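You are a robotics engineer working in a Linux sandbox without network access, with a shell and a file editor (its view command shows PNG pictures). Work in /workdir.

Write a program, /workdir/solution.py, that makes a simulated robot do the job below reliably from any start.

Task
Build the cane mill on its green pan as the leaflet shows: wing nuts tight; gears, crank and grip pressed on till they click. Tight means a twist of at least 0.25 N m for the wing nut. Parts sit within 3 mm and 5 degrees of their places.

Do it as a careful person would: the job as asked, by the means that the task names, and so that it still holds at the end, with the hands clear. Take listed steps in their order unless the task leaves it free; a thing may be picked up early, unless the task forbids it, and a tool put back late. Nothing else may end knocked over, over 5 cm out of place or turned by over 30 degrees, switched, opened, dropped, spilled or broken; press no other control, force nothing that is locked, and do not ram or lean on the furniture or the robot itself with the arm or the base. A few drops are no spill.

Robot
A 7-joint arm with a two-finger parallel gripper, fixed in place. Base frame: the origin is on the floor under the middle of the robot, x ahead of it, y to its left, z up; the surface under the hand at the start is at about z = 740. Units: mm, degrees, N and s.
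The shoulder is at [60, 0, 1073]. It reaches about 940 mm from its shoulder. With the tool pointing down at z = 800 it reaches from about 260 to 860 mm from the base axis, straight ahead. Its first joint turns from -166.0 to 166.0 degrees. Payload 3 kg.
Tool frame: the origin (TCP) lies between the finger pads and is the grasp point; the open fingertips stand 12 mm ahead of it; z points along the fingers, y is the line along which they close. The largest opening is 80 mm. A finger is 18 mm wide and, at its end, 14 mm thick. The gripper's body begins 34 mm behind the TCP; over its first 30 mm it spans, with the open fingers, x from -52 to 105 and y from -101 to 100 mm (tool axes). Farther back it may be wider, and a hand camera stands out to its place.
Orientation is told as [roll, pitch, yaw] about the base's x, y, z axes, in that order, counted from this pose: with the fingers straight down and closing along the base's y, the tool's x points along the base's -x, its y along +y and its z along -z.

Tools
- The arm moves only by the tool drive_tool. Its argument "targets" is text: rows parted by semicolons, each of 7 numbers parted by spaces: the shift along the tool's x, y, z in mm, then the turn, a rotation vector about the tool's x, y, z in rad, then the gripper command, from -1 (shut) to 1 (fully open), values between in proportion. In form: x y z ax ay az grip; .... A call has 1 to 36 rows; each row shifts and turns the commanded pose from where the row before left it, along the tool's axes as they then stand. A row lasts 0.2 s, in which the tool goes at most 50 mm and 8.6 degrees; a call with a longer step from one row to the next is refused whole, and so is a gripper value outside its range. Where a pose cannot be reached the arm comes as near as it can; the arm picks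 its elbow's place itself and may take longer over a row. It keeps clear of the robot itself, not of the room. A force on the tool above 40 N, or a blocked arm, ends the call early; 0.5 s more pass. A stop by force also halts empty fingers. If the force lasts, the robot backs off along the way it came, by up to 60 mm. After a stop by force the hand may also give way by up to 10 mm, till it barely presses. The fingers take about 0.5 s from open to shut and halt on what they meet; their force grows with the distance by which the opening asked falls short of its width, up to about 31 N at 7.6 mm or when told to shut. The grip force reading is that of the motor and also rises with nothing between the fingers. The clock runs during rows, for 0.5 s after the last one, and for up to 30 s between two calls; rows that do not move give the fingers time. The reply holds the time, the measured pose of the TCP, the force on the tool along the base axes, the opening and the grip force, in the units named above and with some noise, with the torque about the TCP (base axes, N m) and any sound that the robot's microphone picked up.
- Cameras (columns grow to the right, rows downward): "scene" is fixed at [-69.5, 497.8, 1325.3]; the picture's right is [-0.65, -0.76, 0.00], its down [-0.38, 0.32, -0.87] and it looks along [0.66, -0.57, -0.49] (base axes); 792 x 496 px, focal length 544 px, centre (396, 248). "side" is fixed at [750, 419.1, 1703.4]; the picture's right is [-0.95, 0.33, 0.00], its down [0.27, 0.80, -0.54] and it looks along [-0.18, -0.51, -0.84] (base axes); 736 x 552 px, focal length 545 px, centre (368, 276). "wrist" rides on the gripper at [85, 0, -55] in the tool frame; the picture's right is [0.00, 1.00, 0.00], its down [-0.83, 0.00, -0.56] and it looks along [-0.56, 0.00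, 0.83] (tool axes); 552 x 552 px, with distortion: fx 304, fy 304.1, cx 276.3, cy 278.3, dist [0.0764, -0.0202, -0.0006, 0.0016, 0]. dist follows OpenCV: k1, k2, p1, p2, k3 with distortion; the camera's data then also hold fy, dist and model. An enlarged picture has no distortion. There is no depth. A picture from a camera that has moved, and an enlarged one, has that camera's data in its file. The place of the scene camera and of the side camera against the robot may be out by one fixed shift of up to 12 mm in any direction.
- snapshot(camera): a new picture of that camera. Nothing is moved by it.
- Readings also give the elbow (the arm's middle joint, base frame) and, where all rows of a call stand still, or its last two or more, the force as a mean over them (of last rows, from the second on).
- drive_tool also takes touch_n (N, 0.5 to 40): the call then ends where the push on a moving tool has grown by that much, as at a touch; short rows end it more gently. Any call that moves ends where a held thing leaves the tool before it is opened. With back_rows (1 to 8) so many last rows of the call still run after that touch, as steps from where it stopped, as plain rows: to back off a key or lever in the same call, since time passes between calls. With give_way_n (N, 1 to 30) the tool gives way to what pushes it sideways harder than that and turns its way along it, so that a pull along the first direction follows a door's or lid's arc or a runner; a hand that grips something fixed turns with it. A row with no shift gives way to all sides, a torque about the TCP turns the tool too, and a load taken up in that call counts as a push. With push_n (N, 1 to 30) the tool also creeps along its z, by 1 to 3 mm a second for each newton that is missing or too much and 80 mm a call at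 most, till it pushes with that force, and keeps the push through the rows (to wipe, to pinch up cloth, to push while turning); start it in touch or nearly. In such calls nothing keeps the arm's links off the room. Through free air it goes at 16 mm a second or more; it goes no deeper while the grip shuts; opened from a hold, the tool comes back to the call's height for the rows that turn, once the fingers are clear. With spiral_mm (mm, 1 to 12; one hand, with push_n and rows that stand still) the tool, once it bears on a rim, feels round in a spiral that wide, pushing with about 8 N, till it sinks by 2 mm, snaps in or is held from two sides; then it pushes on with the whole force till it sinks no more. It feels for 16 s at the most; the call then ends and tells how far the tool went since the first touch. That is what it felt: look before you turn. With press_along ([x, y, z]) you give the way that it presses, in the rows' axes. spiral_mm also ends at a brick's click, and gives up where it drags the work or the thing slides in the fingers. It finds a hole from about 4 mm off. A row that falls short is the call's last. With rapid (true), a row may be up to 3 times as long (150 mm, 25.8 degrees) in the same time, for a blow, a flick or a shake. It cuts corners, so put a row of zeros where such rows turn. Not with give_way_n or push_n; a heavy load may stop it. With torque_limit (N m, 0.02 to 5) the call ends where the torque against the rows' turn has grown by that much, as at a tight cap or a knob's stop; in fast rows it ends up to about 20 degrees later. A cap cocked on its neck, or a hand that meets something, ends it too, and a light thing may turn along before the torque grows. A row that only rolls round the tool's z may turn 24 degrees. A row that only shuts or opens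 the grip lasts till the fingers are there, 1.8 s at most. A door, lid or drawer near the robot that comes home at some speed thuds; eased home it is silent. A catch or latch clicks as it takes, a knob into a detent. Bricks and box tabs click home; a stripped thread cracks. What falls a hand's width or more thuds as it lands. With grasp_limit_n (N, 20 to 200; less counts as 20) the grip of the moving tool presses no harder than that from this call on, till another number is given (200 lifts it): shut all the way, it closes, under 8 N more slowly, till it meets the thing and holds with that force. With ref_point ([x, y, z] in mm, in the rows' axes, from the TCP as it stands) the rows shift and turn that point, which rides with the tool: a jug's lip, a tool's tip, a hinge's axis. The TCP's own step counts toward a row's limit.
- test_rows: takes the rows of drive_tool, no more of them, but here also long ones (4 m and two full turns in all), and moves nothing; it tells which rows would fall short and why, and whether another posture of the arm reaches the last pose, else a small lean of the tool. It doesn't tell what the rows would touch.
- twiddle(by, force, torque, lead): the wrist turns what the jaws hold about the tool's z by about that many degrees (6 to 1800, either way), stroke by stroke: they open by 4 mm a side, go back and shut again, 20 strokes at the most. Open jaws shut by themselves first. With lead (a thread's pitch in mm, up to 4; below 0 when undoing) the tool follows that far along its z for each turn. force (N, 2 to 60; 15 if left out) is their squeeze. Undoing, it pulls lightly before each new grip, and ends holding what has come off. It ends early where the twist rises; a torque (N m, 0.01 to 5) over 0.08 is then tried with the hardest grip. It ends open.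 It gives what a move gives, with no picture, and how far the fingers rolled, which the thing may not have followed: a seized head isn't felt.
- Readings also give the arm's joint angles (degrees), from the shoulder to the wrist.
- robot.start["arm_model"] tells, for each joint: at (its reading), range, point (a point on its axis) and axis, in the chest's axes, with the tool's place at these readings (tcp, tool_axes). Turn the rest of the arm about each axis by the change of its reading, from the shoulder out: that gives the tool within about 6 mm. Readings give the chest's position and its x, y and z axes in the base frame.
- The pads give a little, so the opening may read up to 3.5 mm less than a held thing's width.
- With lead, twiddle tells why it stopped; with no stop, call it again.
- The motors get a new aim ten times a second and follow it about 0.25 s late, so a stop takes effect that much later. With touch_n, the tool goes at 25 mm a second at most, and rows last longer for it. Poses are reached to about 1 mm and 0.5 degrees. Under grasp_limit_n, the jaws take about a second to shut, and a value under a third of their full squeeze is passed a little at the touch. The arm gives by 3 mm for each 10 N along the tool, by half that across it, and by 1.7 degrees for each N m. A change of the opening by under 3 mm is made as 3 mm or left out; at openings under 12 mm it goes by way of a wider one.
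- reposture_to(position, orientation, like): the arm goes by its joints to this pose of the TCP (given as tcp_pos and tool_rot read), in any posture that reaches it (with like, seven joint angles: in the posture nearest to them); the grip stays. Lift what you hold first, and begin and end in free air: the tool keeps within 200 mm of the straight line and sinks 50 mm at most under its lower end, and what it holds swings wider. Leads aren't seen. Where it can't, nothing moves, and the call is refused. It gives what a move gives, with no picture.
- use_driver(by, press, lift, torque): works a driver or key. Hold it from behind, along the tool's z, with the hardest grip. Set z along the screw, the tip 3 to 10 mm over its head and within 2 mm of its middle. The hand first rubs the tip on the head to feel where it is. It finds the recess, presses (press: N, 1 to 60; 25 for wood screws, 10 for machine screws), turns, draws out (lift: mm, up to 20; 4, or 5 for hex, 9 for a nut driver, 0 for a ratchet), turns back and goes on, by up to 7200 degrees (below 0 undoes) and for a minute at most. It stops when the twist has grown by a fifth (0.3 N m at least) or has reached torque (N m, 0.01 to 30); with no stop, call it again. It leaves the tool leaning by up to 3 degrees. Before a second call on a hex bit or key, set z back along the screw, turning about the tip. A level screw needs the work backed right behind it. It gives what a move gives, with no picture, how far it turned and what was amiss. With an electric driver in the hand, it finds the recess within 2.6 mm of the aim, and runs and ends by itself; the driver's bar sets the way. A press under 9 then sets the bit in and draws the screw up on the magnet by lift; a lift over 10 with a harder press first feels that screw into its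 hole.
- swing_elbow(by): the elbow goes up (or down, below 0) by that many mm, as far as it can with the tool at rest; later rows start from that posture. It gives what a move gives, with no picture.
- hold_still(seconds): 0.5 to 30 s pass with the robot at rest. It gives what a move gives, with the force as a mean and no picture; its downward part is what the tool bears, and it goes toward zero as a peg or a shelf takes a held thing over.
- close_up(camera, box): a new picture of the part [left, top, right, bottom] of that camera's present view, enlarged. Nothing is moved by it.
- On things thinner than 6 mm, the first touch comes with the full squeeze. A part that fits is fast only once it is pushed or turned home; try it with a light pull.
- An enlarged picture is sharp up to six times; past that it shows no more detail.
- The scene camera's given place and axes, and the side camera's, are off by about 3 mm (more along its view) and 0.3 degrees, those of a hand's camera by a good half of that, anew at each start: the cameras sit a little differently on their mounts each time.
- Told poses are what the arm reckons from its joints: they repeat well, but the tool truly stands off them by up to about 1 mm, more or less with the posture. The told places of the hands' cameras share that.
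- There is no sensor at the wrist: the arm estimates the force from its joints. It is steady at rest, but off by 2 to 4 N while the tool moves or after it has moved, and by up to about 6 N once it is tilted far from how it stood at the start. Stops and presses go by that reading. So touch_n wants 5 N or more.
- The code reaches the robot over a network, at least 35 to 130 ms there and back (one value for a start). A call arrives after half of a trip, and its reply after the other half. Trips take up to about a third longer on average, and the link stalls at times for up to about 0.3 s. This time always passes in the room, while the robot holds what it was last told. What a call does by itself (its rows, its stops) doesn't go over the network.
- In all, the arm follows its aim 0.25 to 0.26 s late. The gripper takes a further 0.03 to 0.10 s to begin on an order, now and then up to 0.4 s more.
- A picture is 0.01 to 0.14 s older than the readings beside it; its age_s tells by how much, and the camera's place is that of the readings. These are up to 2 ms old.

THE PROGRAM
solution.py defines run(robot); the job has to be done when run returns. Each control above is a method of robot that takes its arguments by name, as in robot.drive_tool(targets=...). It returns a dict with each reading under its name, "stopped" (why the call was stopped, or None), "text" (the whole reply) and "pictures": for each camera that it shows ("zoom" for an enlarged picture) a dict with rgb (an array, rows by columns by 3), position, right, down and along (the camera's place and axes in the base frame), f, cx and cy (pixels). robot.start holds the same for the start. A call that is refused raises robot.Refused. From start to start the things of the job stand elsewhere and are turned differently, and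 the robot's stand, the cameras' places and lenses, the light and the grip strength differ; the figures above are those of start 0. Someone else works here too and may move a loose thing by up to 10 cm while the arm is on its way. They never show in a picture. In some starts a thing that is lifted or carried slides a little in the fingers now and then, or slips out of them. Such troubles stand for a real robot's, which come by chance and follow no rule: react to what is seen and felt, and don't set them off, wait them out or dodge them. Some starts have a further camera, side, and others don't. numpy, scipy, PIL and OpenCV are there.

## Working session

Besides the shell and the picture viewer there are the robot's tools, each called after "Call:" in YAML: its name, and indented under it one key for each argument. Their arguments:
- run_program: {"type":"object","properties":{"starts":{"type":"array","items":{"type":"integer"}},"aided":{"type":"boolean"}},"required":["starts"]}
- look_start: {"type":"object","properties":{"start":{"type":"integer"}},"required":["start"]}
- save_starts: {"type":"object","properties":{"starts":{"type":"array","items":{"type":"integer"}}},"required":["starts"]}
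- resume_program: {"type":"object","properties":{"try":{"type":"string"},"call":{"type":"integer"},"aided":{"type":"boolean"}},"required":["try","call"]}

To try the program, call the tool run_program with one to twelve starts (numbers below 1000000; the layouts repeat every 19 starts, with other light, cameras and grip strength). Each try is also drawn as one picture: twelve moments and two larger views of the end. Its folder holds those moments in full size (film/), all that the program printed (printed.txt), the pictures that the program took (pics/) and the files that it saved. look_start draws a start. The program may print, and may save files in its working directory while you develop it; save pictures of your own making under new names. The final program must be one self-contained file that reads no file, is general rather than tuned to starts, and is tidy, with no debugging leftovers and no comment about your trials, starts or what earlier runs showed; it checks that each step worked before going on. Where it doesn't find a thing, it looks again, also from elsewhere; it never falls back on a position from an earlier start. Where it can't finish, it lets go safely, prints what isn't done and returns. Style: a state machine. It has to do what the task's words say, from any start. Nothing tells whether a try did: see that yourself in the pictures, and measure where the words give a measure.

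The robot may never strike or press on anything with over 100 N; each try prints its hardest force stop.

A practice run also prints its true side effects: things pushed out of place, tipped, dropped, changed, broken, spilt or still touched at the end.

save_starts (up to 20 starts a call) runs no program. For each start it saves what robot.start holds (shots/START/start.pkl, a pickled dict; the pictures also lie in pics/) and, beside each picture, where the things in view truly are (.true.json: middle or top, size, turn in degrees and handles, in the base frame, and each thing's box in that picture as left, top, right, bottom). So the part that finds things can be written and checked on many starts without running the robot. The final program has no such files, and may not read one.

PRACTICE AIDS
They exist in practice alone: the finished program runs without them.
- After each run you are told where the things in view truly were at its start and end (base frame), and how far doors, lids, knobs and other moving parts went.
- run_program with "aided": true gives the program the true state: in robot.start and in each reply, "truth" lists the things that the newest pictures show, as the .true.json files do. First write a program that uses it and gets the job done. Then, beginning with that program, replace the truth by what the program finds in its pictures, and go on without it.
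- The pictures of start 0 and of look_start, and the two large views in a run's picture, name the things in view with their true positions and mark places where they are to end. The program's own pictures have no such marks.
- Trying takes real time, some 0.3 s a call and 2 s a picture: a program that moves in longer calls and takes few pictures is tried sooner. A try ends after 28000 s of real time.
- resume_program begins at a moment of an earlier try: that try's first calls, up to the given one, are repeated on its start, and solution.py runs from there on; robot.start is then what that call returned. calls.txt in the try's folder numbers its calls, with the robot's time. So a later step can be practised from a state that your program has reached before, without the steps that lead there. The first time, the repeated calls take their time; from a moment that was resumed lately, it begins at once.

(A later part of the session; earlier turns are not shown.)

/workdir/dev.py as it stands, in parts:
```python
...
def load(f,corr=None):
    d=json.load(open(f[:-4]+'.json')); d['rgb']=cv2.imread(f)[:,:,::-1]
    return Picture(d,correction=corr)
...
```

```bash
cd /workdir && cat src/70_eyes.py
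```

```text
# ---------------------------------------------------------------- looking

FOUND = 0.45
CLEARLY = 0.62
AS_SEEN = (20, 20, 1, 1, 1, 20)
IN_MILL = (4, 4, 3, 2, 2, 6)
IN_FINGERS = (4, 1, 4, 0.8, 6, 4)


class Eyes:
    """Finds things with the hand's camera and keeps the scene up to date."""

    def __init__(self, arm, scene, planner):
        self.arm, self.scene, self.planner = arm, scene, planner
        self.tint, self.doubts = None, []

    def sighting(self, picture, skip=None):
        self.tint = self.tint or table_tint(picture)
        return Sighting(picture, self.tint, self.scene.in_the_way(picture, skip))

    def fit(self, shape, T, pictures, slack, reaches, skip=None, **more):
        return fit(shape, T, pictures, slack, reaches, lambda p: self.scene.in_the_way(p, skip), **more)

    def view(self, targets, distance, **wishes):
        """Takes the camera to where it sees the targets; tells whether it got there."""
        place = self.planner.viewpoint(np.reshape(targets, (-1, 3)), distance, **wishes)
        return place is not None and self.planner.travel(*place)

    def station(self, azimuth, radius, height, pitch):
        """Takes the camera high over the table, looking away from the robot; tells whether it got there."""
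        eye = carry(turn(Z, azimuth), (radius, 0, self.scene.floor + height))
        tool = tool_pose((0, 0, 0), azimuth, pitch)
        tool = pose(at=eye - (tool @ self.arm.mount)[:3, 3]) @ tool
        postures, strain = self.arm.kinematics.solve(tool)
        return np.isfinite(strain[0]) and self.planner.travel(tool, postures[0])

    def scan(self, kinds=KINDS, sure=0.58):
        """Looks at all that is in view: forgets loose things that have left, and adds those that are missing."""
        scene, picture = self.scene, self.arm.photo()
        for thing in [t for t in scene.things if not t.fitted and t is not scene.held]:
            if self.has_left(thing, picture):
                log("  left", thing.kind.name, thing.middle)
                scene.forget(thing)
        sighting = self.sighting(picture)
        outline = sighting.table_outline()
        if outline is None:
            return
        fixed = [np.argwhere(picture.silhouette(t.shape, t.pose))[:, None, ::-1] for t in scene.things if t.fitted]
        within = np.zeros(picture.rgb.shape[:2], np.uint8)
        within = cv2.fillConvexPoly(within, cv2.convexHull(np.vstack([outline] + fixed).astype(np.int32)), 1) > 0
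        corners = picture.ground(outline[:, 0], scene.floor)[:, :2]
        scene.extend_table(corners[np.linalg.norm(corners, axis=1) < 1300])
        for colour in (GREEN, RED, PALE, BRASS, GREY):
            tried = np.zeros_like(within)
            while wanted := [kind for kind in scene.missing() if kind.colour == colour and kind in kinds]:
                patches = sighting.patches(colour, within & ~tried)
                if not patches:
                    break
                spot = picture.ground(patches[0].mean(0), scene.floor + 40)
                near = np.linalg.norm(spot[:2]) < 1100 and scene.on_table(spot) > 20
                thing = near and self.recognise(sighting, patches[0], wanted, sure)
                if thing:
                    scene.things.append(thing)
                    sighting.cover(thing.shape, thing.pose)
                else:
                    tried[patches[0][:, 1], patches[0][:, 0]] = True
                    self.doubts += [(colour, picture.ground(patches[0].mean(0), scene.floor + 15))] * int(near)

    def settle_doubts(self):
        """Looks from nearby at the patches that were not recognised, as long as things of their colour are missing."""
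        scene, doubts, seen = self.scene, self.doubts, []
        self.doubts = []
        for colour, spot in sorted(doubts, key=lambda doubt: np.linalg.norm(doubt[1][:2])):
            wanted = any(kind.colour == colour for kind in scene.missing())
            taken = any(t.shape.distance(carry(inverse(t.pose), spot[None]))[0] < 8 for t in scene.things)
            if wanted and not taken and all(np.linalg.norm(spot - other) > 50 for other in seen):
                seen.append(spot)
                log("  doubt", colour, spot)
                if self.view(spot, 300):
                    self.scan(sure=FOUND)
        self.doubts = []

    def has_left(self, thing, picture):
        """Whether the picture shows bare table where the thing was."""
        if not picture.shows(picture.project(thing.middle), 30):
            return False
        sighting = self.sighting(picture, thing)
        inside = picture.silhouette(thing.shape, thing.pose, thing.kind.colour) > 0
        seen = inside & ~sighting.covered
        if seen.sum() < max(60, 0.5 * inside.sum()):
            return False
        if np.mean(sighting.labels[seen] == TABLE) < (0.6 if thing.kind.colour == GREY else 0.3):
            return False
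        return self.fit(thing.shape, thing.pose, [picture], ON_TABLE, (5, 2.5), thing)[1] < 0.35

    def recognise(self, sighting, patch, kinds, sure):
        """The thing, of one of the kinds, that a patch of colour belongs to."""
        scene, picture = self.scene, sighting.picture
        guesses = [(kind, T) for kind in kinds for T in sighting.guesses(kind, patch, scene.floor)]
        if not guesses or not picture.shows(patch, 2).all():
            return None
        close = self.arm.photo(np.vstack([carry(T, kind.shape.corners) for kind, T in guesses]))
        detail = self.sighting(close)

        def judge(kind, T, reach):
            slack = (1e3, 1e3, 5, 0.3, 0.3, 1e3) if kind is SLEEVE else ON_TABLE
            T, edges = self.fit(kind.shape, T, [close], slack, (reach, reach / 2 + 0.5, 1.7))
            return edges + 0.5 * detail.match(kind, T) - 0.08 * (T[2, 2] < -0.5), edges, kind, T

        found = [judge(kind, T, max(5.0, kind.shape.radius / 12)) for kind, T in guesses]
        _, _, kind, T = max(found, key=lambda f: f[0])
        body = carry(T, kind.shape.solids[0].corners.mean(0))
        for yaws in ((0, 8, -8), (180,)):
            turned = [judge(kind, about(body, turn(Z, yaw)) @ T, 4) for yaw in yaws]
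            found += turned + [judge(kind, near, 2.5) for near in beside(max(turned, key=lambda f: f[0])[3], 3)]
        merit, edges, kind, T = max(found, key=lambda f: f[0])
        shown = detail.share(kind.shape.solids[0], T)
        log("  recognise", kind.name, merit, edges, carry(T, kind.shape.middle).round(), shown)
        sure = 0.3 if kind is BASE else sure
        whole = shown > (0.9 if kind.shape.radius > 100 else 0.4 if edges > 0.7 else 0.7)
        if edges < sure - 0.05 or merit < sure + 0.35 or not whole:
            return None
        thing = Thing(kind, T)
        thing.picture = close
        return thing

    def search(self, kinds):
        """Looks around the spots where things were lost, and then over the whole table, for the missing kinds."""
        scene, ahead = self.scene, heading(self.scene.mill[:, 1])

        def missing():
            return [kind for kind in scene.missing() if kind in kinds]

        while scene.lost:
            kind, spot = scene.lost.pop()
            if kind in scene.missing() and self.view(spot, 420):
                self.scan()
                self.settle_doubts()
        for azimuths, radius, pitch in (((0, -44, 44, -22, 22), 380, 12), ((-70, 70, -35, 35, 0), 420, 30)):
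            for azimuth in azimuths:
                if missing() and self.station(ahead + azimuth, radius, 470, pitch):
                    self.scan()
            self.settle_doubts()

    def find_leaflet(self, ahead):
        """Seeks the leaflet, which faces the robot, by its drawings; tells whether it was found."""
        shape, picture = LEAFLET.shape, self.arm.photo()
        sighting = self.sighting(picture)
        ink = np.isin(sighting.labels, (RED, PALE, GREEN, BRASS)) & ~sighting.covered
        ink = cv2.GaussianBlur(ink.astype(np.float32), (0, 0), 1.5)
        drawings, points = Shape(shape.solids[2:]), shape.solids[0].skin(12)
        away = drawings.distance(points)
        inked, blank = points[away < 2][::4], points[away > 9][::18]
        points = np.vstack([inked, blank])
        weights = np.r_[np.full(len(inked), 1 / len(inked)), np.full(len(blank), -1.5 / len(blank))]
        feet = carry(turn(Z, ahead), [(x, y, self.scene.floor) for x in range(600, 1200, 8) for y in range(-448, 449, 8)])
        facings = [turn(Z, ahead - 90 + yaw) for yaw in range(-36, 37, 4)]
        scores = np.array([cv2.remap(ink, picture.project(feet[:, None] + carry(facing, points)).astype(np.float32),
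                                     None, cv2.INTER_NEAREST) @ weights for facing in facings])
        found = []
        for _ in range(5):
            spot = feet[scores.max(0).argmax()]
            near = np.linalg.norm(feet - spot, axis=1) < 50
            for i in np.argsort(-scores[:, near].max(1))[:4]:
                T = pose(at=feet[near][scores[i, near].argmax()]) @ facings[i]
                found.append(self.fit(shape, T, [picture], ON_TABLE, (10, 5, 3)))
            scores[:, near] = -1
        T, edges = max(found, key=lambda f: f[1])
        log("  leaflet", edges, T[:3, 3], heading(T[:, 0]), np.round([f[1] for f in found], 2).max(), np.median([f[1] for f in found]))
        if edges > 0.25:
            self.scene.things.append(Thing(LEAFLET, T))
            self.scene.things[-1].picture = picture
            self.scene.extend_table(self.scene.things[-1].corners)
        return edges > 0.25

    def calibrate(self):
        """Views the base from several sides to learn how the camera sits on the hand; tells how well that fits."""
        base, pictures = self.scene.of(BASE)[0], []
        targets = carry(base.pose, [(x, y, 50) for x in (-70, 70) for y in (-70, 20)])
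        for distance, toward in ((230, (0, 0.3, -1)), (260, (0.7, 0, -1)), (420, (0, 0.1, -1)),
                                 (260, (-0.7, 0, -1)), (250, (0, 0.9, -1))):
            if self.view(targets, distance, toward=base.pose[:3, :3] @ toward, skip=base):
                pictures.append(self.arm.photo(carry(base.pose, [(x, y, z) for x in (-150, 150) for y, z in ((-95, 30), (20, 150))])))
        if len(pictures) < 3:
            return 0.0
        T, correction = base.pose, self.arm.correction
        prior = 1 / np.array([1e3, 1e3, 1e3, 0.002, 0.002, 1e3, 2, 2, 3, 0.005, 0.005, 0.005]) ** 2
        for reach in (5, 3, 2, 1.5, 1.5):
            traces = [Trace(p, BASE_EDGES, T, reach, self.scene.in_the_way(p, base), 800) for p in pictures]
            for width in reach * np.array([0.6, 0.4, 0.3]):
                H = np.diag(prior)
                g = prior * np.r_[0, 0, 0, np.cross(Z, T[:3, 2]), unscrew(correction)]
                for trace in traces:
                    error, weight = trace.misfit(T, width)
                    push, points, camera = trace.gradient(T), carry(T, trace.points), trace.picture.camera
                    J = np.hstack([push, np.cross(points - T[:3, 3], push), -push @ camera[:3, :3],
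                                   -np.cross(points - camera[:3, 3], push) @ camera[:3, :3]])
                    weight = weight * 60 / (len(weight) + 60)
                    H, g = H + J.T @ (J * weight[:, None]), g + J.T @ (error * weight)
                step = -np.linalg.solve(H, g)
                T, correction = about(T[:3, 3], screw(step[:6])) @ T, correction @ screw(step[6:])
                for picture in pictures:
                    picture.camera = picture.told @ correction
        base.pose, self.arm.correction = pose(turn(Z, heading(T[:, 0]))[:3, :3], T[:3, 3]), correction
        self.relevel(T[2, 3])
        return agreement(traces, T)

    def relevel(self, floor):
        """Fits the things again in the pictures they were found in, now that camera and table are better known."""
        rise, self.scene.floor = floor - self.scene.floor, floor
        for thing in self.scene.things:
            if thing.picture and thing.kind is not BASE:
                picture = thing.picture
                pixel = picture.project(thing.middle)
                picture.camera = picture.told @ self.arm.correction
                T = pose(at=picture.ground(pixel, thing.middle[2] + rise) - thing.middle) @ thing.pose
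                thing.pose = self.fit(thing.shape, T, [picture], ON_TABLE, (3, 1.5), thing)[0]

    def best_fit(self, thing, guesses, picture, slack, reaches, **more):
        """The best fit of the thing from the guesses, tried in order until one fits clearly."""
        best = thing.pose, 0.0
        for guess in guesses:
            T, edges = self.fit(thing.shape, guess, [picture], slack, reaches, thing, **more)
            if edges > best[1] + 0.02:
                best = T, edges
            if best[1] > CLEARLY:
                break
        return best

    def confirm(self, thing, slack=AS_SEEN):
        """Fits the thing anew from where the camera is; tells whether it is about where it was thought to be."""
        picture = self.arm.photo(np.vstack([thing.corners + offset for offset in (8, -8)]))
        T = thing.pose
        if thing.kind is SLEEVE and slack is AS_SEEN and abs(T[2, 2]) > 0.995:
            T = raised(T, self.scene.support(thing.middle) - thing.corners[:, 2].min())
        others = beside(T, 8) + beside(T, 16) if slack is AS_SEEN else [raised(T, 4), raised(T, 9)]
        T, edges = self.best_fit(thing, [T] + others, picture, slack, (5, 2.5, 1.2))
        if edges < CLEARLY:
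            T, edges = self.best_fit(thing, [T] + beside(T, 3), picture, slack, (2.5, 1.2))
        colour = self.sighting(picture, thing).match(thing.kind, T)
        log("  confirm", thing.kind.name, edges, colour, carry(T, thing.shape.middle) - thing.middle, gap(T, thing.pose)[1])
        if edges > FOUND:
            thing.pose = T
        return edges > FOUND

    def inspect(self, thing, slack=AS_SEEN):
        """Confirms the thing from a good viewpoint, or else from a second one."""
        looks = []
        for _ in range(2):
            if self.view(thing.marks, 170 + thing.shape.radius, unlike=looks, skip=thing):
                if self.confirm(thing, slack):
                    return True
                looks.append((self.arm.tool @ self.arm.mount)[:3, 2])
        return False

    def check_held(self, also=()):
        """Measures how the held thing sits in the fingers; gives how well it fits, and the picture."""
        scene, tool = self.scene, self.arm.tool
        thing = scene.held
        thing.pose = T = tool @ scene.in_hand
        picture = self.arm.photo(np.vstack([thing.corners, thing.corners - 10 * Z, *also]))
        pads, closing = carry(tool, PAD_MIDDLE * Z), tool[:3, 1]
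        across = unit(np.cross(closing, T[:3, 2] + 0.05 * tool[:3, 2]))
        axes = np.column_stack([across, closing, np.cross(across, closing)])

        def fitted(guess, reaches):
            return self.fit(thing.shape, guess, [picture], IN_FINGERS, reaches, thing, pivot=pads, axes=axes)

        def fitted_near(T, changes):
            rough = [fitted(pose(at=axes @ (x, 0, z)) @ about(pads, turn(closing, droop)) @ T @ turn(Z, spin), (2.5,))
                     for x, z, droop, spin in itertools.product(*changes)]
            return [fitted(guess, (2, 1.2)) for guess, _ in sorted(rough, key=lambda f: -f[1])[:6]]

        def merit(found):
            return found[1] - 0.001 * gap(found[0], thing.pose)[1] - 0.001 * np.linalg.norm(carry(found[0] @ inverse(thing.pose), pads) - pads)

        T, edges = fitted(T, (4, 2.5, 1.2))
        spins = (0, 11, -11) if thing.kind.fold == TEETH else (0,)
        for enough, *changes in ((0.8, (-4, 0, 4), (-5, 0, 5), range(-18, 19, 6), spins),
                                 (0.66, (-8, 0, 8), range(-24, 25, 8), range(-100, 101, 10), (0,)),
                                 (0.8, (-2, 0, 2), (-2, 0, 2), range(-6, 7, 3), (0,))):
            if edges < enough:
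                found = max(fitted_near(T, changes), key=merit)
                T, edges = found if merit(found) > merit((T, edges)) + 0.02 else (T, edges)
        log("  held", edges, carry(T, thing.shape.middle) - thing.middle, unscrew(inverse(thing.pose) @ T)[3:] * 57.3)
        if edges > 0.35:
            thing.pose, scene.in_hand = T, inverse(tool) @ T
        return edges, picture

    def check_mill(self, picture):
        """How far the mill seems shifted in this picture, as a pose to apply to places in it."""
        base = self.scene.of(BASE)[0]
        T, edges = self.fit(BASE_EDGES, base.pose, [picture], (1.5, 1.5, 0.3, 0.05, 0.05, 0.3), (3, 1.5, 1), base)
        log("  mill", edges, unscrew(inverse(base.pose) @ T)[[0, 1, 2, 5]] * (1, 1, 1, 57.3))
        return T @ inverse(base.pose) if edges > FOUND else np.eye(4)
```

```bash
cd /workdir && cat src/80_build.py; cat exp/devlog.py exp/full.py
```

```text
# ---------------------------------------------------------------- the job

MOST_TRIES = 12
MOST_STROKES = 24
PITCH = 1.5
TIGHT = 0.7


class Build:
    """The job as a state machine: each state is a method that returns the next one."""

    def __init__(self, robot):
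        self.arm, self.scene = Arm(robot), Scene()
        self.planner = Planner(self.arm, self.scene)
        self.eyes = Eyes(self.arm, self.scene, self.planner)
        self.steps, self.avoid = leaflet_steps(), []
        self.step = self.errand = self.thing = self.move = self.place = self.in_mill = None
        self.misses, self.fast, self.jolted = 0, False, False

    def run(self, state=None):
        state = state or self.find_mill
        while state:
            log("STATE", state.__name__, self.step.kind.name if self.step else "")
            checkpoint(self, state)
            state = state()

    @property
    def to_do(self):
        return [step for step in self.steps if not step.thing]

    def holds(self):
        return self.arm.opening > 2.5 and "left the tool" not in (self.arm.stopped or "")

    def holding(self, place):
        """The tool pose that brings the held part to a place."""
        return place @ inverse(self.scene.in_hand)

    def offset(self, thing, step):
        """How far the thing is beside and above its seat, and how much it leans."""
        T = inverse(self.scene.mill @ step.seat) @ thing.pose
        T = max((T @ flip for flip in thing.kind.flips), key=lambda T: T[2, 2])
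        return np.linalg.norm(T[:2, 3]), T[2, 3], angle(T[:3, 2], Z)

    def let_go(self):
        """Opens the fingers as far as there is room, and backs the hand away."""
        arm, thing = self.arm, self.thing
        arm.grip(self.planner.opening(arm.tool, arm.posture, arm.opening + 1, thing))
        self.scene.held = None
        arm.line(arm.aim @ shift(0, 0, -BACK_OFF), 80)

    # ---- getting to know the table

    def find_mill(self):
        for azimuth in (0, -44, 44, -88, 88, -22, 22, -66, 66):
            if self.eyes.station(azimuth, 380, 470, 12):
                self.eyes.scan([BASE])
            if self.scene.of(BASE):
                return self.survey
        return self.give_up

    def survey(self):
        eyes, ahead = self.eyes, heading(self.scene.mill[:, 1])
        for azimuth in (0, -20, 20):
            if eyes.station(ahead + azimuth, 380, 450, -15) and eyes.find_leaflet(ahead):
                break
        eyes.search(KINDS)
        log("missing", [k.name for k in self.scene.missing()])
        if not any(eyes.calibrate() > FOUND for _ in range(2)):
            return self.give_up
        log("calibrated", unscrew(self.arm.correction) * (1, 1, 1, 573, 573, 573), self.scene.mill[:3, 3])
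        return self.begin_step

    def begin_step(self):
        """Takes up the next step, unless a later step's part has to be moved before the mill shuts it in."""
        if not self.to_do:
            return self.finish
        self.step, self.errand, self.avoid = self.to_do[0], None, []
        for thing, step in self.planner.shut_in(self.to_do).items():
            if step.kind is not self.step.kind and step.tries < 3:
                self.step, self.errand = step, thing
                return self.choose
        return self.locate_seat

    def locate_seat(self):
        """Looks at the shaft, and at the gear to mesh with, if the step's part has such."""
        step, scene = self.step, self.scene
        if step.kind is STEEL_GEAR:
            brass = scene.of(BRASS_GEAR)[0]
            self.eyes.inspect(brass, IN_MILL)
            twist = wrap(heading((inverse(scene.mill) @ brass.pose)[:, 0]), 360 / TEETH)
            step.seat[:3, :3] = turn(Z, -twist / 2)[:3, :3]
        if step.shaft:
            carrier, tip = step.shaft[0].thing, step.shaft[1]
            self.eyes.inspect(carrier, IN_MILL)
            log("  shaft", carry(inverse(scene.mill) @ carrier.pose, tip)[:2] - step.seat[:2, 3])
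            step.seat[:2, 3] = carry(inverse(scene.mill) @ carrier.pose, tip)[:2]
        return self.choose

    def search(self):
        """Finds the things that were lost from sight; the step's part may have fallen into its place."""
        scene, step = self.scene, self.step
        seat = scene.mill @ step.seat
        if any(kind is step.kind and np.linalg.norm((spot - seat[:3, 3])[:2]) < 60 for kind, spot in scene.lost):
            thing = Thing(step.kind, raised(seat, step.stop))
            if self.eyes.inspect(thing, IN_MILL):
                scene.things.append(thing)
        self.eyes.search([step.kind] + [kind for kind, _ in scene.lost])
        log("missing", [k.name for k in self.scene.missing()])
        return self.review if self.jolted else self.begin_step if self.errand else self.choose

    def review(self):
        """After a fall or a knock, makes sure that the parts which only stand in the mill are still there."""
        self.jolted = False
        covered = any(thing.fitted for thing in self.scene.of(BRIDGE))
        for step in self.steps:
            if step.thing and (step.kind is STRAINER or not covered):
                if not self.eyes.inspect(step.thing, IN_MILL):
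                    self.scene.forget(step.thing)
                    step.thing = None
        return self.begin_step

    # ---- taking a part

    def choose(self):
        """Picks a part for the step, sees how it lies now, and plans how to take it."""
        step, scene = self.step, self.scene
        step.tries += 1
        if step.tries > MOST_TRIES:
            return self.give_up
        if scene.lost or not scene.loose(step.kind):
            return self.search
        things = sorted(scene.loose(step.kind), key=lambda t: abs(np.linalg.norm(t.middle[:2]) - 480))
        for self.thing in [self.errand] if self.errand else things:
            if not self.eyes.inspect(self.thing):
                scene.forget(self.thing)
                return self.search
            self.eyes.scan()
            if scene.lost:
                return self.search
            self.move, self.in_mill = ((self.planner.detour(self.thing, step, self.avoid), False) if self.errand
                                       else self.planner.transfer(self.thing, step, self.avoid))
            if self.move:
                log("  move", self.move.cost, self.in_mill, "grasp at", self.move.grasp[:3, 3], "w", self.move.width, "tilt", tilts((self.thing.pose @ self.move.grasp)[None]), "at", self.thing.middle)
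                return self.approach
        return self.improvise

    def improvise(self):
        """The part cannot be taken squarely: plans a rough move for it, or else moves its nearest neighbour."""
        thing = self.thing
        self.move, self.in_mill = self.planner.rescue(thing, self.avoid), False
        if self.move:
            log("  rescue", "grasp at", self.move.grasp[:3, 3], "span", self.move.span, "tilt", tilts((thing.pose @ self.move.grasp)[None]), "drag", None if self.move.drag is None else self.move.drag[:3, 3])
            return self.approach
        if self.errand:
            return self.begin_step
        others = [(step, other) for step in self.to_do for other in self.scene.loose(step.kind) if other is not thing]
        gaps = [thing.shape.distance(carry(inverse(thing.pose), other.marks)).min() for _, other in others]
        if min(gaps, default=np.inf) < 130:
            (self.step, self.errand), self.avoid = others[np.argmin(gaps)], []
        return self.choose

    def approach(self):
        """Brings the open hand before the part and makes sure that it still lies there."""
        arm, thing, move = self.arm, self.thing, self.move
        planned = thing.pose
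        take = planned @ move.grasp
        if not self.planner.travel(take @ shift(0, 0, -STAND_OFF), move.posture):
            self.avoid.append(move.grasp)
            return self.choose
        arm.grip(self.planner.opening(take, move.posture, move.span, thing))
        if not self.eyes.confirm(thing):
            self.avoid.append(move.grasp)
            return self.choose
        if not thing.kind.fold:
            thing.pose = thing.pose @ turn(Z, heading((inverse(thing.pose) @ planned)[:, 0]))
        distance, degrees = gap(take, thing.pose @ move.grasp)
        return self.grasp if distance < 5 and degrees < 8 else self.choose

    def grasp(self):
        arm, thing, move = self.arm, self.thing, self.move
        take = thing.pose @ move.grasp
        arm.line(take @ shift(0, 0, -45), 100)
        for _ in range(2):
            if gap(arm.tool, take)[0] > 1.5:
                arm.line(take, 25, touch_n=9)
        log("  at grasp", arm.stopped, unscrew(inverse(take) @ arm.tool)[:3], arm.force)
        if gap(arm.tool, take)[0] < 3:
            arm.grip(0)
            log("  width", arm.opening, move.width, arm.reply["grip_force"], arm.force)
            if move.width - 5.5 < arm.opening < move.span + 3:
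                thing.pose = thing.pose @ move.slew
                self.scene.held, self.scene.in_hand = thing, inverse(arm.tool) @ thing.pose
                return self.lift if move.drag is None else self.drag
        self.avoid.append(move.grasp)
        arm.grip(self.planner.opening(arm.tool, arm.posture, move.span, thing))
        arm.line(arm.aim @ shift(0, 0, -STAND_OFF), 80)
        return self.choose

    def drag(self):
        arm = self.arm
        arm.line(self.move.drag @ raised(arm.aim, 1), 25, touch_n=15)
        log("  dragged", arm.stopped, arm.force)
        return self.leave

    def lift(self):
        arm, step = self.arm, self.step
        beside, above, _ = self.offset(self.thing, step)
        lifted = arm.line(raised(arm.aim, LIFT + (max(0, step.entry - above) if beside < 6 else 0)), 25, touch_n=18)
        if not self.holds():
            return self.recover
        if not lifted and arm.stopped:
            self.avoid.append(self.move.grasp)
            self.let_go()
            return self.choose
        self.eyes.check_held()
        self.misses = 0
        return self.carry

    def recover(self):
        """The part has left the fingers: lets it come to rest, and marks where to look for it."""
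        arm, scene, thing = self.arm, self.scene, self.thing
        thing.pose, scene.held = arm.tool @ scene.in_hand, None
        log("  LOST", arm.stopped, arm.opening, thing.middle)
        self.jolted = scene.of(BASE)[0].shape.distance(carry(inverse(scene.mill), (thing.middle * (1, 1, 0) + (scene.floor + 20) * Z)[None]))[0] < 60
        scene.forget(thing)
        arm.stay(10)
        arm.line(arm.aim @ shift(0, 0, -BACK_OFF), 80)
        return self.search

    # ---- bringing it to its place

    def carry(self):
        """Carries the part to above its seat or, if it cannot be fitted as it is held, to a free spot."""
        step = self.step
        found = self.in_mill and self.planner.destination(step, True)
        self.in_mill = bool(found)
        found = found or self.planner.destination(step, False)
        if not found:
            self.place = self.thing.pose
            return self.set_down
        self.place, posture = found
        above = raised(self.place, HOVER)
        if self.in_mill:
            above = pose(at=self.scene.mill[:3, 0] * step.aside + step.entry * Z) @ above
        arrived = self.planner.travel(self.holding(above), posture)
        log("  carried", arrived, self.in_mill, "tilt", tilts(self.arm.tool[None]), self.arm.opening, self.arm.stopped)
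        if not self.holds():
            return self.recover
        if not arrived:
            self.misses += 1
            self.in_mill &= self.misses < 2
            return self.carry if self.misses < 4 else self.give_up
        return self.align if self.in_mill else self.set_down

    def set_down(self):
        """Lays the part on the table, to take it anew."""
        arm, scene, thing = self.arm, self.scene, self.thing
        self.eyes.check_held()
        clear = carry(self.place, thing.shape.corners)[:, 2].min() - scene.floor
        arm.line(self.holding(raised(self.place, 12 - min(clear, 0))), 60)
        arm.line(self.holding(raised(self.place, -clear - 3)), 15, touch_n=6)
        log("  set down", str(arm.stopped)[:18], carry(arm.tool @ scene.in_hand, thing.shape.corners)[:, 2].min() - scene.floor, arm.force)
        return self.leave

    def leave(self):
        """Lets go of the part on the table."""
        scene, thing = self.scene, self.thing
        if not self.holds():
            return self.recover
        thing.pose = raised(thing.kind.settled(self.arm.tool @ scene.in_hand), scene.floor)
        self.let_go()
        self.step.detours += 1
        self.avoid = []
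        return self.begin_step if self.errand else self.choose

    def align(self):
        """Measures the part in the fingers and the mill under it, and sets the one right over the other."""
        arm, step = self.arm, self.step
        before = self.scene.in_hand
        _, picture = self.eyes.check_held([carry(self.place, self.thing.shape.corners)])
        if not self.holds():
            return self.recover
        distance, degrees = gap(self.holding(self.place), self.place @ inverse(before))
        if distance > 4 or degrees > 5:
            arm.line(self.holding(raised(self.place, step.entry + HOVER)), 60)
            return self.carry
        self.eyes.check_mill(picture)
        arm.sounds = ""
        arm.line(self.holding(raised(self.place, step.entry + HOVER - 4)), 40)
        arm.line(self.holding(raised(self.place, step.entry + 5)), 40)
        arm.stay()
        log("  hover", arm.force, unscrew(inverse(arm.aim) @ arm.tool)[:3])
        return self.insert

    def insert(self):
        """Lowers the part until it bears on its seat."""
        arm, step, thing = self.arm, self.step, self.thing
        thing.pose = arm.tool @ self.scene.in_hand
        goal = step.drop or step.stop - 5
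        arm.line(raised(arm.aim, goal - self.offset(thing, step)[1]), 20, touch_n=10)
        if not self.holds():
            return self.recover
        self.eyes.check_held()
        beside, above, lean = self.offset(thing, step)
        log("  inserted", str(arm.stopped)[:18], beside, above, lean, arm.force, arm.torque, arm.sounds.split())
        if above > step.stop + step.drop + 2.5:
            return self.free_part
        self.fast = "snap" in arm.sounds
        return self.press if step.shoulder and not self.fast else self.release

    def free_part(self):
        """The part has stopped short: tries again, then feels for the way in, then takes the part anew."""
        arm, step = self.arm, self.step
        self.misses += 1
        if self.misses in (2, 4):
            arm.stay(8, push_n=10, spiral_mm=4, press_along=(-arm.aim[2, :3]).tolist())
            log("  spiral", arm.stopped)
            return self.insert if self.holds() else self.recover
        arm.line(raised(arm.aim, step.entry + HOVER - self.offset(self.thing, step)[1]), 40)
        if not self.holds():
            return self.recover
        self.in_mill = self.misses < 5
        return self.align if self.in_mill else self.carry

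    def press(self):
        """Presses the part on until it clicks."""
        arm = self.arm
        for force in (20, 30):
            arm.stay(8, push_n=force, press_along=(-arm.aim[2, :3]).tolist())
            self.fast = "snap" in arm.sounds
            log("  pressed", force, str(arm.stopped)[:40], self.fast, arm.force, (arm.tool @ self.scene.in_hand)[2, 3] - self.place[2, 3])
            if self.fast:
                break
        arm.line(raised(arm.aim, 0.3 * force), 15)
        log("  eased", arm.force)
        return self.release

    def release(self):
        self.let_go()
        self.thing.pose = raised(self.place, 0 if self.fast else self.step.stop)
        self.misses = 0
        return self.check

    def check(self):
        """Sees whether the part sits in its place, and whether it is still to be fastened."""
        step, thing = self.step, self.thing
        seen = self.eyes.confirm(thing, IN_MILL) or self.eyes.inspect(thing, IN_MILL)
        beside, above, lean = self.offset(thing, step)
        log("  check", seen, beside, above, lean, self.fast)
        if not self.fast:
            if not seen:
                self.scene.forget(thing)
                return self.search
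            if beside > 3.5 or above > step.stop + 3.5 or lean > 5:
                return self.choose
            if step.kind is NUT or step.shoulder:
                self.misses += 1
                return self.choose if self.misses > 2 else self.tamp if step.shoulder else self.thread
        thing.fitted, step.thing, self.fast = True, thing, False
        return self.begin_step

    # ---- fastening it

    def reach_over(self, point, yaws, opening):
        """Takes the hand, pointing down, to above a point in the mill; gives its pose at the point, or None."""
        tools = np.array([tool_pose(point, yaw) for yaw in yaws])
        cost, postures = self.planner.rate(tools, np.full(len(tools), opening - 8), self.thing,
                                           [lambda t: shift(0, 0, BACK_OFF) @ t])
        best = cost.argmin()
        if np.isfinite(cost[best]) and self.planner.travel(raised(tools[best], BACK_OFF + 10), postures[best]):
            self.arm.grip(opening)
            return tools[best]
        return None

    def tamp(self):
        """Pushes the part home with the fingertips."""
        arm, (opening, height) = self.arm, self.step.shoulder
        point = self.thing.pose[:3, 3] * (1, 1, 0) + (self.place[2, 3] + height + 12) * Z
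        tool = self.reach_over(point, heading(self.scene.mill[:, 0]) + np.arange(0, 360, 30), opening)
        if tool is not None:
            arm.sounds = ""
            arm.line(raised(tool, 10), 80)
            arm.line(raised(tool, -13), 8, touch_n=36)
            self.fast = "snap" in arm.sounds
            log("  tamped", arm.stopped, self.fast, arm.force, arm.tool[2, 3] - tool[2, 3])
            arm.line(raised(tool, BACK_OFF), 80)
        return self.check

    def thread(self):
        """Turns the nut down stroke by stroke, looking at it after each, until it is tight on the bridge."""
        arm, nut = self.arm, self.thing
        tool = self.reach_over(nut.pose[:3, 3] + 15 * Z, heading(nut.pose[:, 0]) + np.array([0, 180]), 58)
        if tool is None:
            return self.give_up
        self.eyes.confirm(nut, IN_MILL)
        for _ in range(MOST_STROKES):
            back = wrap(heading(arm.tool[:, 0]) - heading(nut.pose[:, 0]), 180)
            wrist = math.degrees(arm.posture[6]) + back
            arm.roll(back - 180 * math.floor((wrist + 195) / 180) + 0.01, 23)
            arm.line(tool_pose(nut.pose[:3, 3] + 15 * Z, heading(-arm.tool[:, 0])), 50)
            arm.grip(0)
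            before, stroke = arm.tool, min(300, 108 - math.degrees(arm.posture[6]))
            arm.roll(stroke, 12, PITCH * stroke / 360, torque_limit=TIGHT)
            tight = "torque" in (arm.stopped or "")
            turned = heading(arm.tool[:, 0]) - heading(before[:, 0])
            arm.grip(58)
            guess = about(nut.pose[:3, 3], turn(Z, turned)) @ raised(nut.pose, arm.tool[2, 3] - before[2, 3])
            nut.pose, edges = self.eyes.best_fit(nut, [guess @ turn(Z, slip) for slip in (0, 15, 30, 45, 70)],
                                                 arm.photo(carry(guess, nut.shape.corners)), (2, 2, 3, 1, 1, 20), (3, 1.5, 1))
            log("  stroke", stroke, tight, edges, self.offset(nut, self.step)[1])
            self.fast = tight and self.offset(nut, self.step)[1] < 2
            if self.fast:
                break
        arm.line(raised(arm.aim, BACK_OFF), 100)
        return self.check

    # ---- ending

    def finish(self):
        self.eyes.station(heading(self.scene.mill[:, 1]), 380, 470, 12)
        self.arm.grip(OPEN)
        print("Not done: " + ", ".join(step.kind.name for step in self.to_do) if self.to_do else "Done.")

    def give_up(self):
        """Lays down what the hand holds, and ends."""
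        arm = self.arm
        if self.scene.held:
            thing = self.scene.held
            thing.pose = arm.tool @ self.scene.in_hand
            arm.line(raised(arm.aim, self.scene.floor - thing.corners[:, 2].min()), 25, touch_n=6)
            self.let_go()
        if self.scene.of(BASE):
            return self.finish
        print("Not done: the mill's base was not found.")
        return None


import pickle as _pickle, time as _time
np.set_printoptions(precision=1, suppress=True, linewidth=200)
_DEV = {"calls": 0, "clock": 0.0, "truth": None}


def log(*args):
    with open("log.txt", "a") as f:
        print("[%d %.0fs]" % (_DEV["calls"], _DEV["clock"]), *[round(float(a), 2) if isinstance(a, (float, np.floating)) else a for a in args], file=f)


class Counted:
    def __init__(self, robot):
        self._robot, self.start, self.Refused = robot, robot.start, robot.Refused

    def __getattr__(self, name):
        def call(**kw):
            _DEV["calls"] += 1
            try:
                r = getattr(self._robot, name)(**kw)
            except self.Refused as e:
                _DEV["calls"] -= 1
                log("REFUSED", name, str(e)[:200], np.round(kw.get("position", [])), np.round(kw.get("like", [])))
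                raise
            _DEV["clock"] = r.get("clock", _DEV["clock"])
            _DEV["truth"] = r.get("truth", _DEV["truth"])
            if name == "close_up" and "truth" in r:
                with open("truth.pkl", "ab") as f:
                    _pickle.dump((_DEV["calls"], r["truth"]), f)
            with open("replies.txt", "a") as f:
                print("==", _DEV["calls"], name, {k: v for k, v in kw.items() if k != "targets"}, len(kw.get("targets", "").split(";")), "\n", r["text"], file=f)
            return r
        return call


def checkpoint(b, state):
    import os
    os.makedirs("states", exist_ok=True)
    ix = {id(t): i for i, t in enumerate(b.scene.things)}
    skip = ("arm", "scene", "planner", "eyes", "steps", "thing", "move", "step", "errand")
    d = dict(state=state.__name__, things=[(t.kind.name, {k: v for k, v in vars(t).items() if k not in ("kind", "shape", "picture")}) for t in b.scene.things],
             scene={k: v for k, v in vars(b.scene).items() if k not in ("things", "held", "lost")}, held=ix.get(id(b.scene.held)),
             lost=[(k.name, p) for k, p in b.scene.lost], thing=ix.get(id(b.thing)), errand=ix.get(id(b.errand)), step=b.steps.index(b.step) if b.step else None,
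             steps=[(ix.get(id(s.thing)), s.tries, s.detours, s.seat) for s in b.steps], move=tuple(b.move) if b.move else None,
             build={k: v for k, v in vars(b).items() if k not in skip}, tint=b.eyes.tint, calls=_DEV["calls"],
             arm={k: v for k, v in vars(b.arm).items() if k not in ("robot", "kinematics", "lens", "reply")},
             reply={k: v for k, v in b.arm.reply.items() if k != "pictures"},
             lens={**b.arm.lens, "rgb": np.zeros((b.arm.lens["rgb"].shape[0], 1, 3), np.uint8)}, kin=vars(b.arm.kinematics))
    _pickle.dump(d, open("states/%04d_%s.pkl" % (_DEV["calls"], state.__name__), "wb"))
    if _DEV.get("stop") == state.__name__:
        raise _Stop


class _Stop(Exception):
    pass


def restore(robot, d):
    kinds = {k.name: k for k in KINDS + [LEAFLET]}
    arm = Arm.__new__(Arm); vars(arm).update(d["arm"]); arm.robot, arm.lens, arm.reply = robot, d["lens"], d["reply"]
    arm.kinematics = Kinematics.__new__(Kinematics); vars(arm.kinematics).update(d["kin"])
    real = globals()["Arm"]; globals()["Arm"] = lambda robot: arm
    b = Build(robot); globals()["Arm"] = real
    for name, v in d["things"]:
        t = Thing(kinds[name], v["pose"]); vars(t).update(v); b.scene.things.append(t)
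    vars(b.scene).update(d["scene"]); vars(b).update(d["build"]); b.eyes.tint = d["tint"]
    thing = lambda i: None if i is None else b.scene.things[i]
    b.scene.held, b.thing, b.scene.lost = thing(d["held"]), thing(d["thing"]), [(kinds[k], p) for k, p in d.get("lost", [])]
    for s, v in zip(b.steps, d.get("steps", [])):
        s.thing, s.tries, s.detours, s.seat = thing(v[0]), *v[1:]
    b.errand = thing(d.get("errand"))
    b.step = b.steps[d["step"]] if d.get("step") is not None else next(iter(b.to_do), None)
    m = d["move"]
    b.move = None if not m else Move(*m) if len(m) > 4 else Move(m[0], m[1], m[3], m[2], m[2])
    _DEV["calls"] = d["calls"]
    return b, getattr(b, d["state"], None)


def run(robot):
    Build(Counted(robot)).run()
```

```bash
cd /workdir && cat /tmp/ed.py; cat /tmp/plan2.py; cat lg.sh resume.sh; python3 -c "
import pickle,numpy as np
s=pickle.load(open('shots/0/start.pkl','rb'))
m=s['arm_model']
for k in m: print(k, np.round(m[k],2).tolist())
"; ls runs | tail -20; ls shots
```

```text
def sub(f,a,b):
    f='/workdir/src/'+[x for x in __import__('os').listdir('/workdir/src') if x.startswith(str(f))][0]
    s=open(f).read(); assert s.count(a)==1,(f,a,s.count(a)); open(f,'w').write(s.replace(a,b))
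def between(f,a,b,new):
    f='/workdir/src/'+[x for x in __import__('os').listdir('/workdir/src') if x.startswith(str(f))][0]
    s=open(f).read(); assert s.count(a)==1,(f,a,s.count(a)); i=s.index(a); j=s.index(b,i+len(a)) if b else len(s)
    open(f,'w').write(s[:i]+new+s[j:])
import sys; sys.path.insert(0,'/tmp'); from plan import *
def world2(run,n):
    b=state('runs/%03d_start%d'%(run,n),name='begin_step'); return b.arm,b.scene,b.planner
if __name__=='__main__':
  for n in map(int,sys.argv[2:]):
    print(n,whole(*world2(int(sys.argv[1]),n)),flush=True)
#!/bin/bash
# lg.sh run [width] [pattern]
grep -v "recognise\|STATE \(approach\|grasp\|lift\|carry\|align\|insert\|release\|check\|press\)\|at grasp None\|hover\|eased\|stroke.*False" $1/log.txt | grep "${3:-.}" | sed 's/  */ /g; s/\[ /[/g; s/ \]/]/g; s/\. / /g; s/\.\]/]/g; s/-0 /0 /g; s/-0\]/0]/g; s/ [0-9]*s\]/]/; s/STATE //' | cut -c1-${2:-150}
#!/bin/bash
# usage: resume.sh states/file.pkl [extra.py]: builds a solution that goes on from that state
cd /workdir
python3 - "$1" > /tmp/resume_tail.py <<'P'
import sys,base64,zlib
print("\n\n_STATE=%r\ndef run(robot):\n    import zlib,base64\n    b,s=restore(Counted(robot),_pickle.loads(zlib.decompress(base64.b64decode(_STATE))))\n    (globals().get('experiment') or Build.run)(b,s)"%base64.b64encode(zlib.compress(open(sys.argv[1],'rb').read())))
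P
./build.sh exp/devlog.py $2 /tmp/resume_tail.py
at [29.63, -23.11, 0.72, 135.44, 0.34, 67.73, 30.2]
range [[-164.0, 164.0], [-99.0, 99.0], [-164.0, 164.0], [6.0, 174.0], [-164.0, 164.0], [-33.0, 179.0], [-209.0, 119.0]]
point [[60.0, 0.0, 0.0], [60.0, 0.0, 0.0], [-47.8, -61.3, 290.6], [17.6, -22.9, 323.0], [351.5, 171.8, 253.4], [351.5, 171.8, 253.4], [427.5, 216.0, 146.3]]
axis [[0.0, 0.0, 1.0], [-0.49, 0.87, 0.0], [-0.34, -0.19, 0.92], [-0.5, 0.86, -0.0], [0.8, 0.47, -0.38], [-0.5, 0.86, 0.0], [-0.0, 0.0, -1.0]]
015_start0
016_start0
017_start0
018_start0
019_start1
019_start10
019_start11
019_start12
019_start14
019_start15
019_start16
019_start17
019_start4
019_start9
020_start2
020_start3
021_start3
022_start10
022_start11
022_start14
0
1
10
11
12
13
14
15
16
17
18
2
3
4
6
7
8
9Traceback (most recent call last):
  File "<string>", line 5, in <module>
    for k in m: print(k, np.round(m[k],2).tolist())
                         ~~~~~~~~^^^^^^^^
    return _wrapfunc(a, 'round', decimals=decimals, out=out)
    return _wrapit(obj, method, *args, **kwds)
    result = getattr(arr, method)(*args, **kwds)
numpy._core._exceptions._UFuncOutputCastingError: Cannot cast ufunc 'multiply' output from dtype('float64') to dtype('bool') with casting rule 'same_kind'
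```

```bash
cd /workdir && ./lg.sh runs/022_start14 170 "LOST\|REFUSED\|no clear\|free_part\|spiral\|search\|tamp\|pressed\|missing\|rescue\|left\|set_down\|doubt\|check False\|move\|carried" | head -90
```

```text
[30] left sleeve [537.1 253.1 788.8]
[56] doubt 5 [493.8 129.6 755]
[61] doubt 1 [593.7 81.1 755]
[64] doubt 5 [741.7 -44.9 755]
[67] doubt 1 [702.2 -414.8 755]
[71] doubt 1 [726.1 423.6 755]
[74] doubt 1 [696.9 -520.9 755]
[77] missing []
[89] search grip
[89] missing []
[94] move 16.02 False grasp at [-2.1 -2.1 29] w 58.0 tilt [45] at [826.6 -438.1 754.8]
[106] carried True False tilt [42.9] 57.5 None
[106] set_down grip
[116] move 0.32 True grasp at [0.4 -0.1 28] w 42 tilt [7.5] at [741.7 -54.1 757.3]
[128] search strainer
[131] missing []
[134] move 0.62 True grasp at [0.3 0.2 28] w 42 tilt [7.5] at [823.8 -82 757.2]
[145] carried True True tilt [6.3] 40.5 None
[158] move 4.55 True grasp at [-2.1 0 142.1] w 16 tilt [45.1] at [566.7 126 768.5]
[164] move 4.57 True grasp at [-2.1 0 142.1] w 16 tilt [45.9] at [560 127.1 769]
[172] no clear route -27.15
[175] carried True True tilt [44.1] 15.5 None
[189] move 9.05 True grasp at [-2.9 0.8 126] w 12 tilt [16.3] at [716.8 429.5 768.6]
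[197] carried False True tilt [16.2] 11.3 None
[197] carried False True tilt [16.2] 11.3 None
[200] carried True False tilt [17.2] 11.3 None
[200] set_down side roller
[208] move 4.32 True grasp at [-2.1 0 128.1] w 12 tilt [45.4] at [368.4 -591.5 767.9]
[219] carried True True tilt [44.8] 11.6 None
[231] move 0.35 True grasp at [-0.7 -0.4 128.9] w 12 tilt [15] at [847.2 217.5 811.9]
[239] no clear route -0.24
[242] carried True True tilt [15] 11.6 None
[258] move 1.25 True grasp at [0 0 95] w 22 tilt [0.1] at [534.3 245.6 796.8]
[269] carried True True tilt [0.5] 19.9 None
[283] move 1.25 True grasp at [0 0 95] w 22 tilt [0.1] at [552.8 323.8 796.9]
[294] carried True True tilt [0.2] 20.7 None
[306] move 4.31 True grasp at [-20.8 0 18.9] w 46 tilt [14.9] at [702.7 -518 751.4]
[313] LOST stopped in row 8: the held thing left the tool; the commanded pose is now the measured one 0.0 [703.1 -518.9 783.2]
[315] search bridge
[318] missing []
[321] move 4.56 True grasp at [-20.8 0 18.9] w 46 tilt [14.9] at [707.8 -518 751.2]
[331] carried True True tilt [15.3] 45.8 None
[345] move 3.22 True grasp at [0 0 18] w 48.6 tilt [0.2] at [484.9 17.4 752.1]
[356] carried True True tilt [0.2] 46.3 None
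[453] move 1.12 True grasp at [0 0 13.5] w 20.0 tilt [0.1] at [471.4 126.2 752.1]
[465] carried True True tilt [0.6] 18.8 None
[562] move 0.89 True grasp at [0 0 28] w 26 tilt [0.2] at [395.8 -361.1 755.3]
[573] carried True True tilt [0.3] 24.9 None
[580] pressed 20 None False [-3.8 1.3 18] 1.06
[581] pressed 30 None True [-9.3 2.4 29.9] -0.35
[594] move 0.0 True grasp at [0 0 23] w 26 tilt [0.1] at [564.9 -504.4 753.8]
[605] carried True True tilt [0.4] 25.1 None
[612] pressed 20 None False [-6.1 2.7 18.1] 0.89
[613] pressed 30 None True [-12.7 2.3 28.1] -1.6
[625] move 0.48 True grasp at [0.3 0.2 25.5] w 26 tilt [7.4] at [779.7 -135.5 753.6]
[637] carried True True tilt [7.6] 23.8 None
[644] pressed 20 None True [-7.2 1.3 17.8] -0.24
[654] move 8.01 False grasp at [0 3 22] w 30 tilt [2.9] at [459.7 -103.2 753.6]
[665] carried True False tilt [44.7] 29.4 None
[665] set_down crank
[673] move 1.0 True grasp at [0 0 25] w 30 tilt [0.1] at [395.8 -409.1 761.9]
[684] carried True True tilt [0.6] 29.7 None
[691] pressed 20 None False [-3 0.7 17.5] 0.85
[692] pressed 30 None True [-6.4 2 27.2] -0.65
[701] move 4.87 True grasp at [-2.1 0 51.1] w 29.5 tilt [42.8] at [383 344.4 754.7]
[711] carried False True tilt [32.3] 0.0 the held thing left the tool; the commanded pose is now the measured one
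[711] LOST the held thing left the tool; the commanded pose is now the measured one 0.0 [452.1 277.3 1074.1]
[713] search grip
[716] doubt 1 [374.2 330.6 756.1]
[719] missing []
[722] move 4.86 True grasp at [-2.1 0 51.1] w 29.5 tilt [42.9] at [364.3 338.8 754.8]
[732] carried True True tilt [44.2] 27.7 None
[739] pressed 20 None True [-1.4 3.4 20.2] -0.33
```

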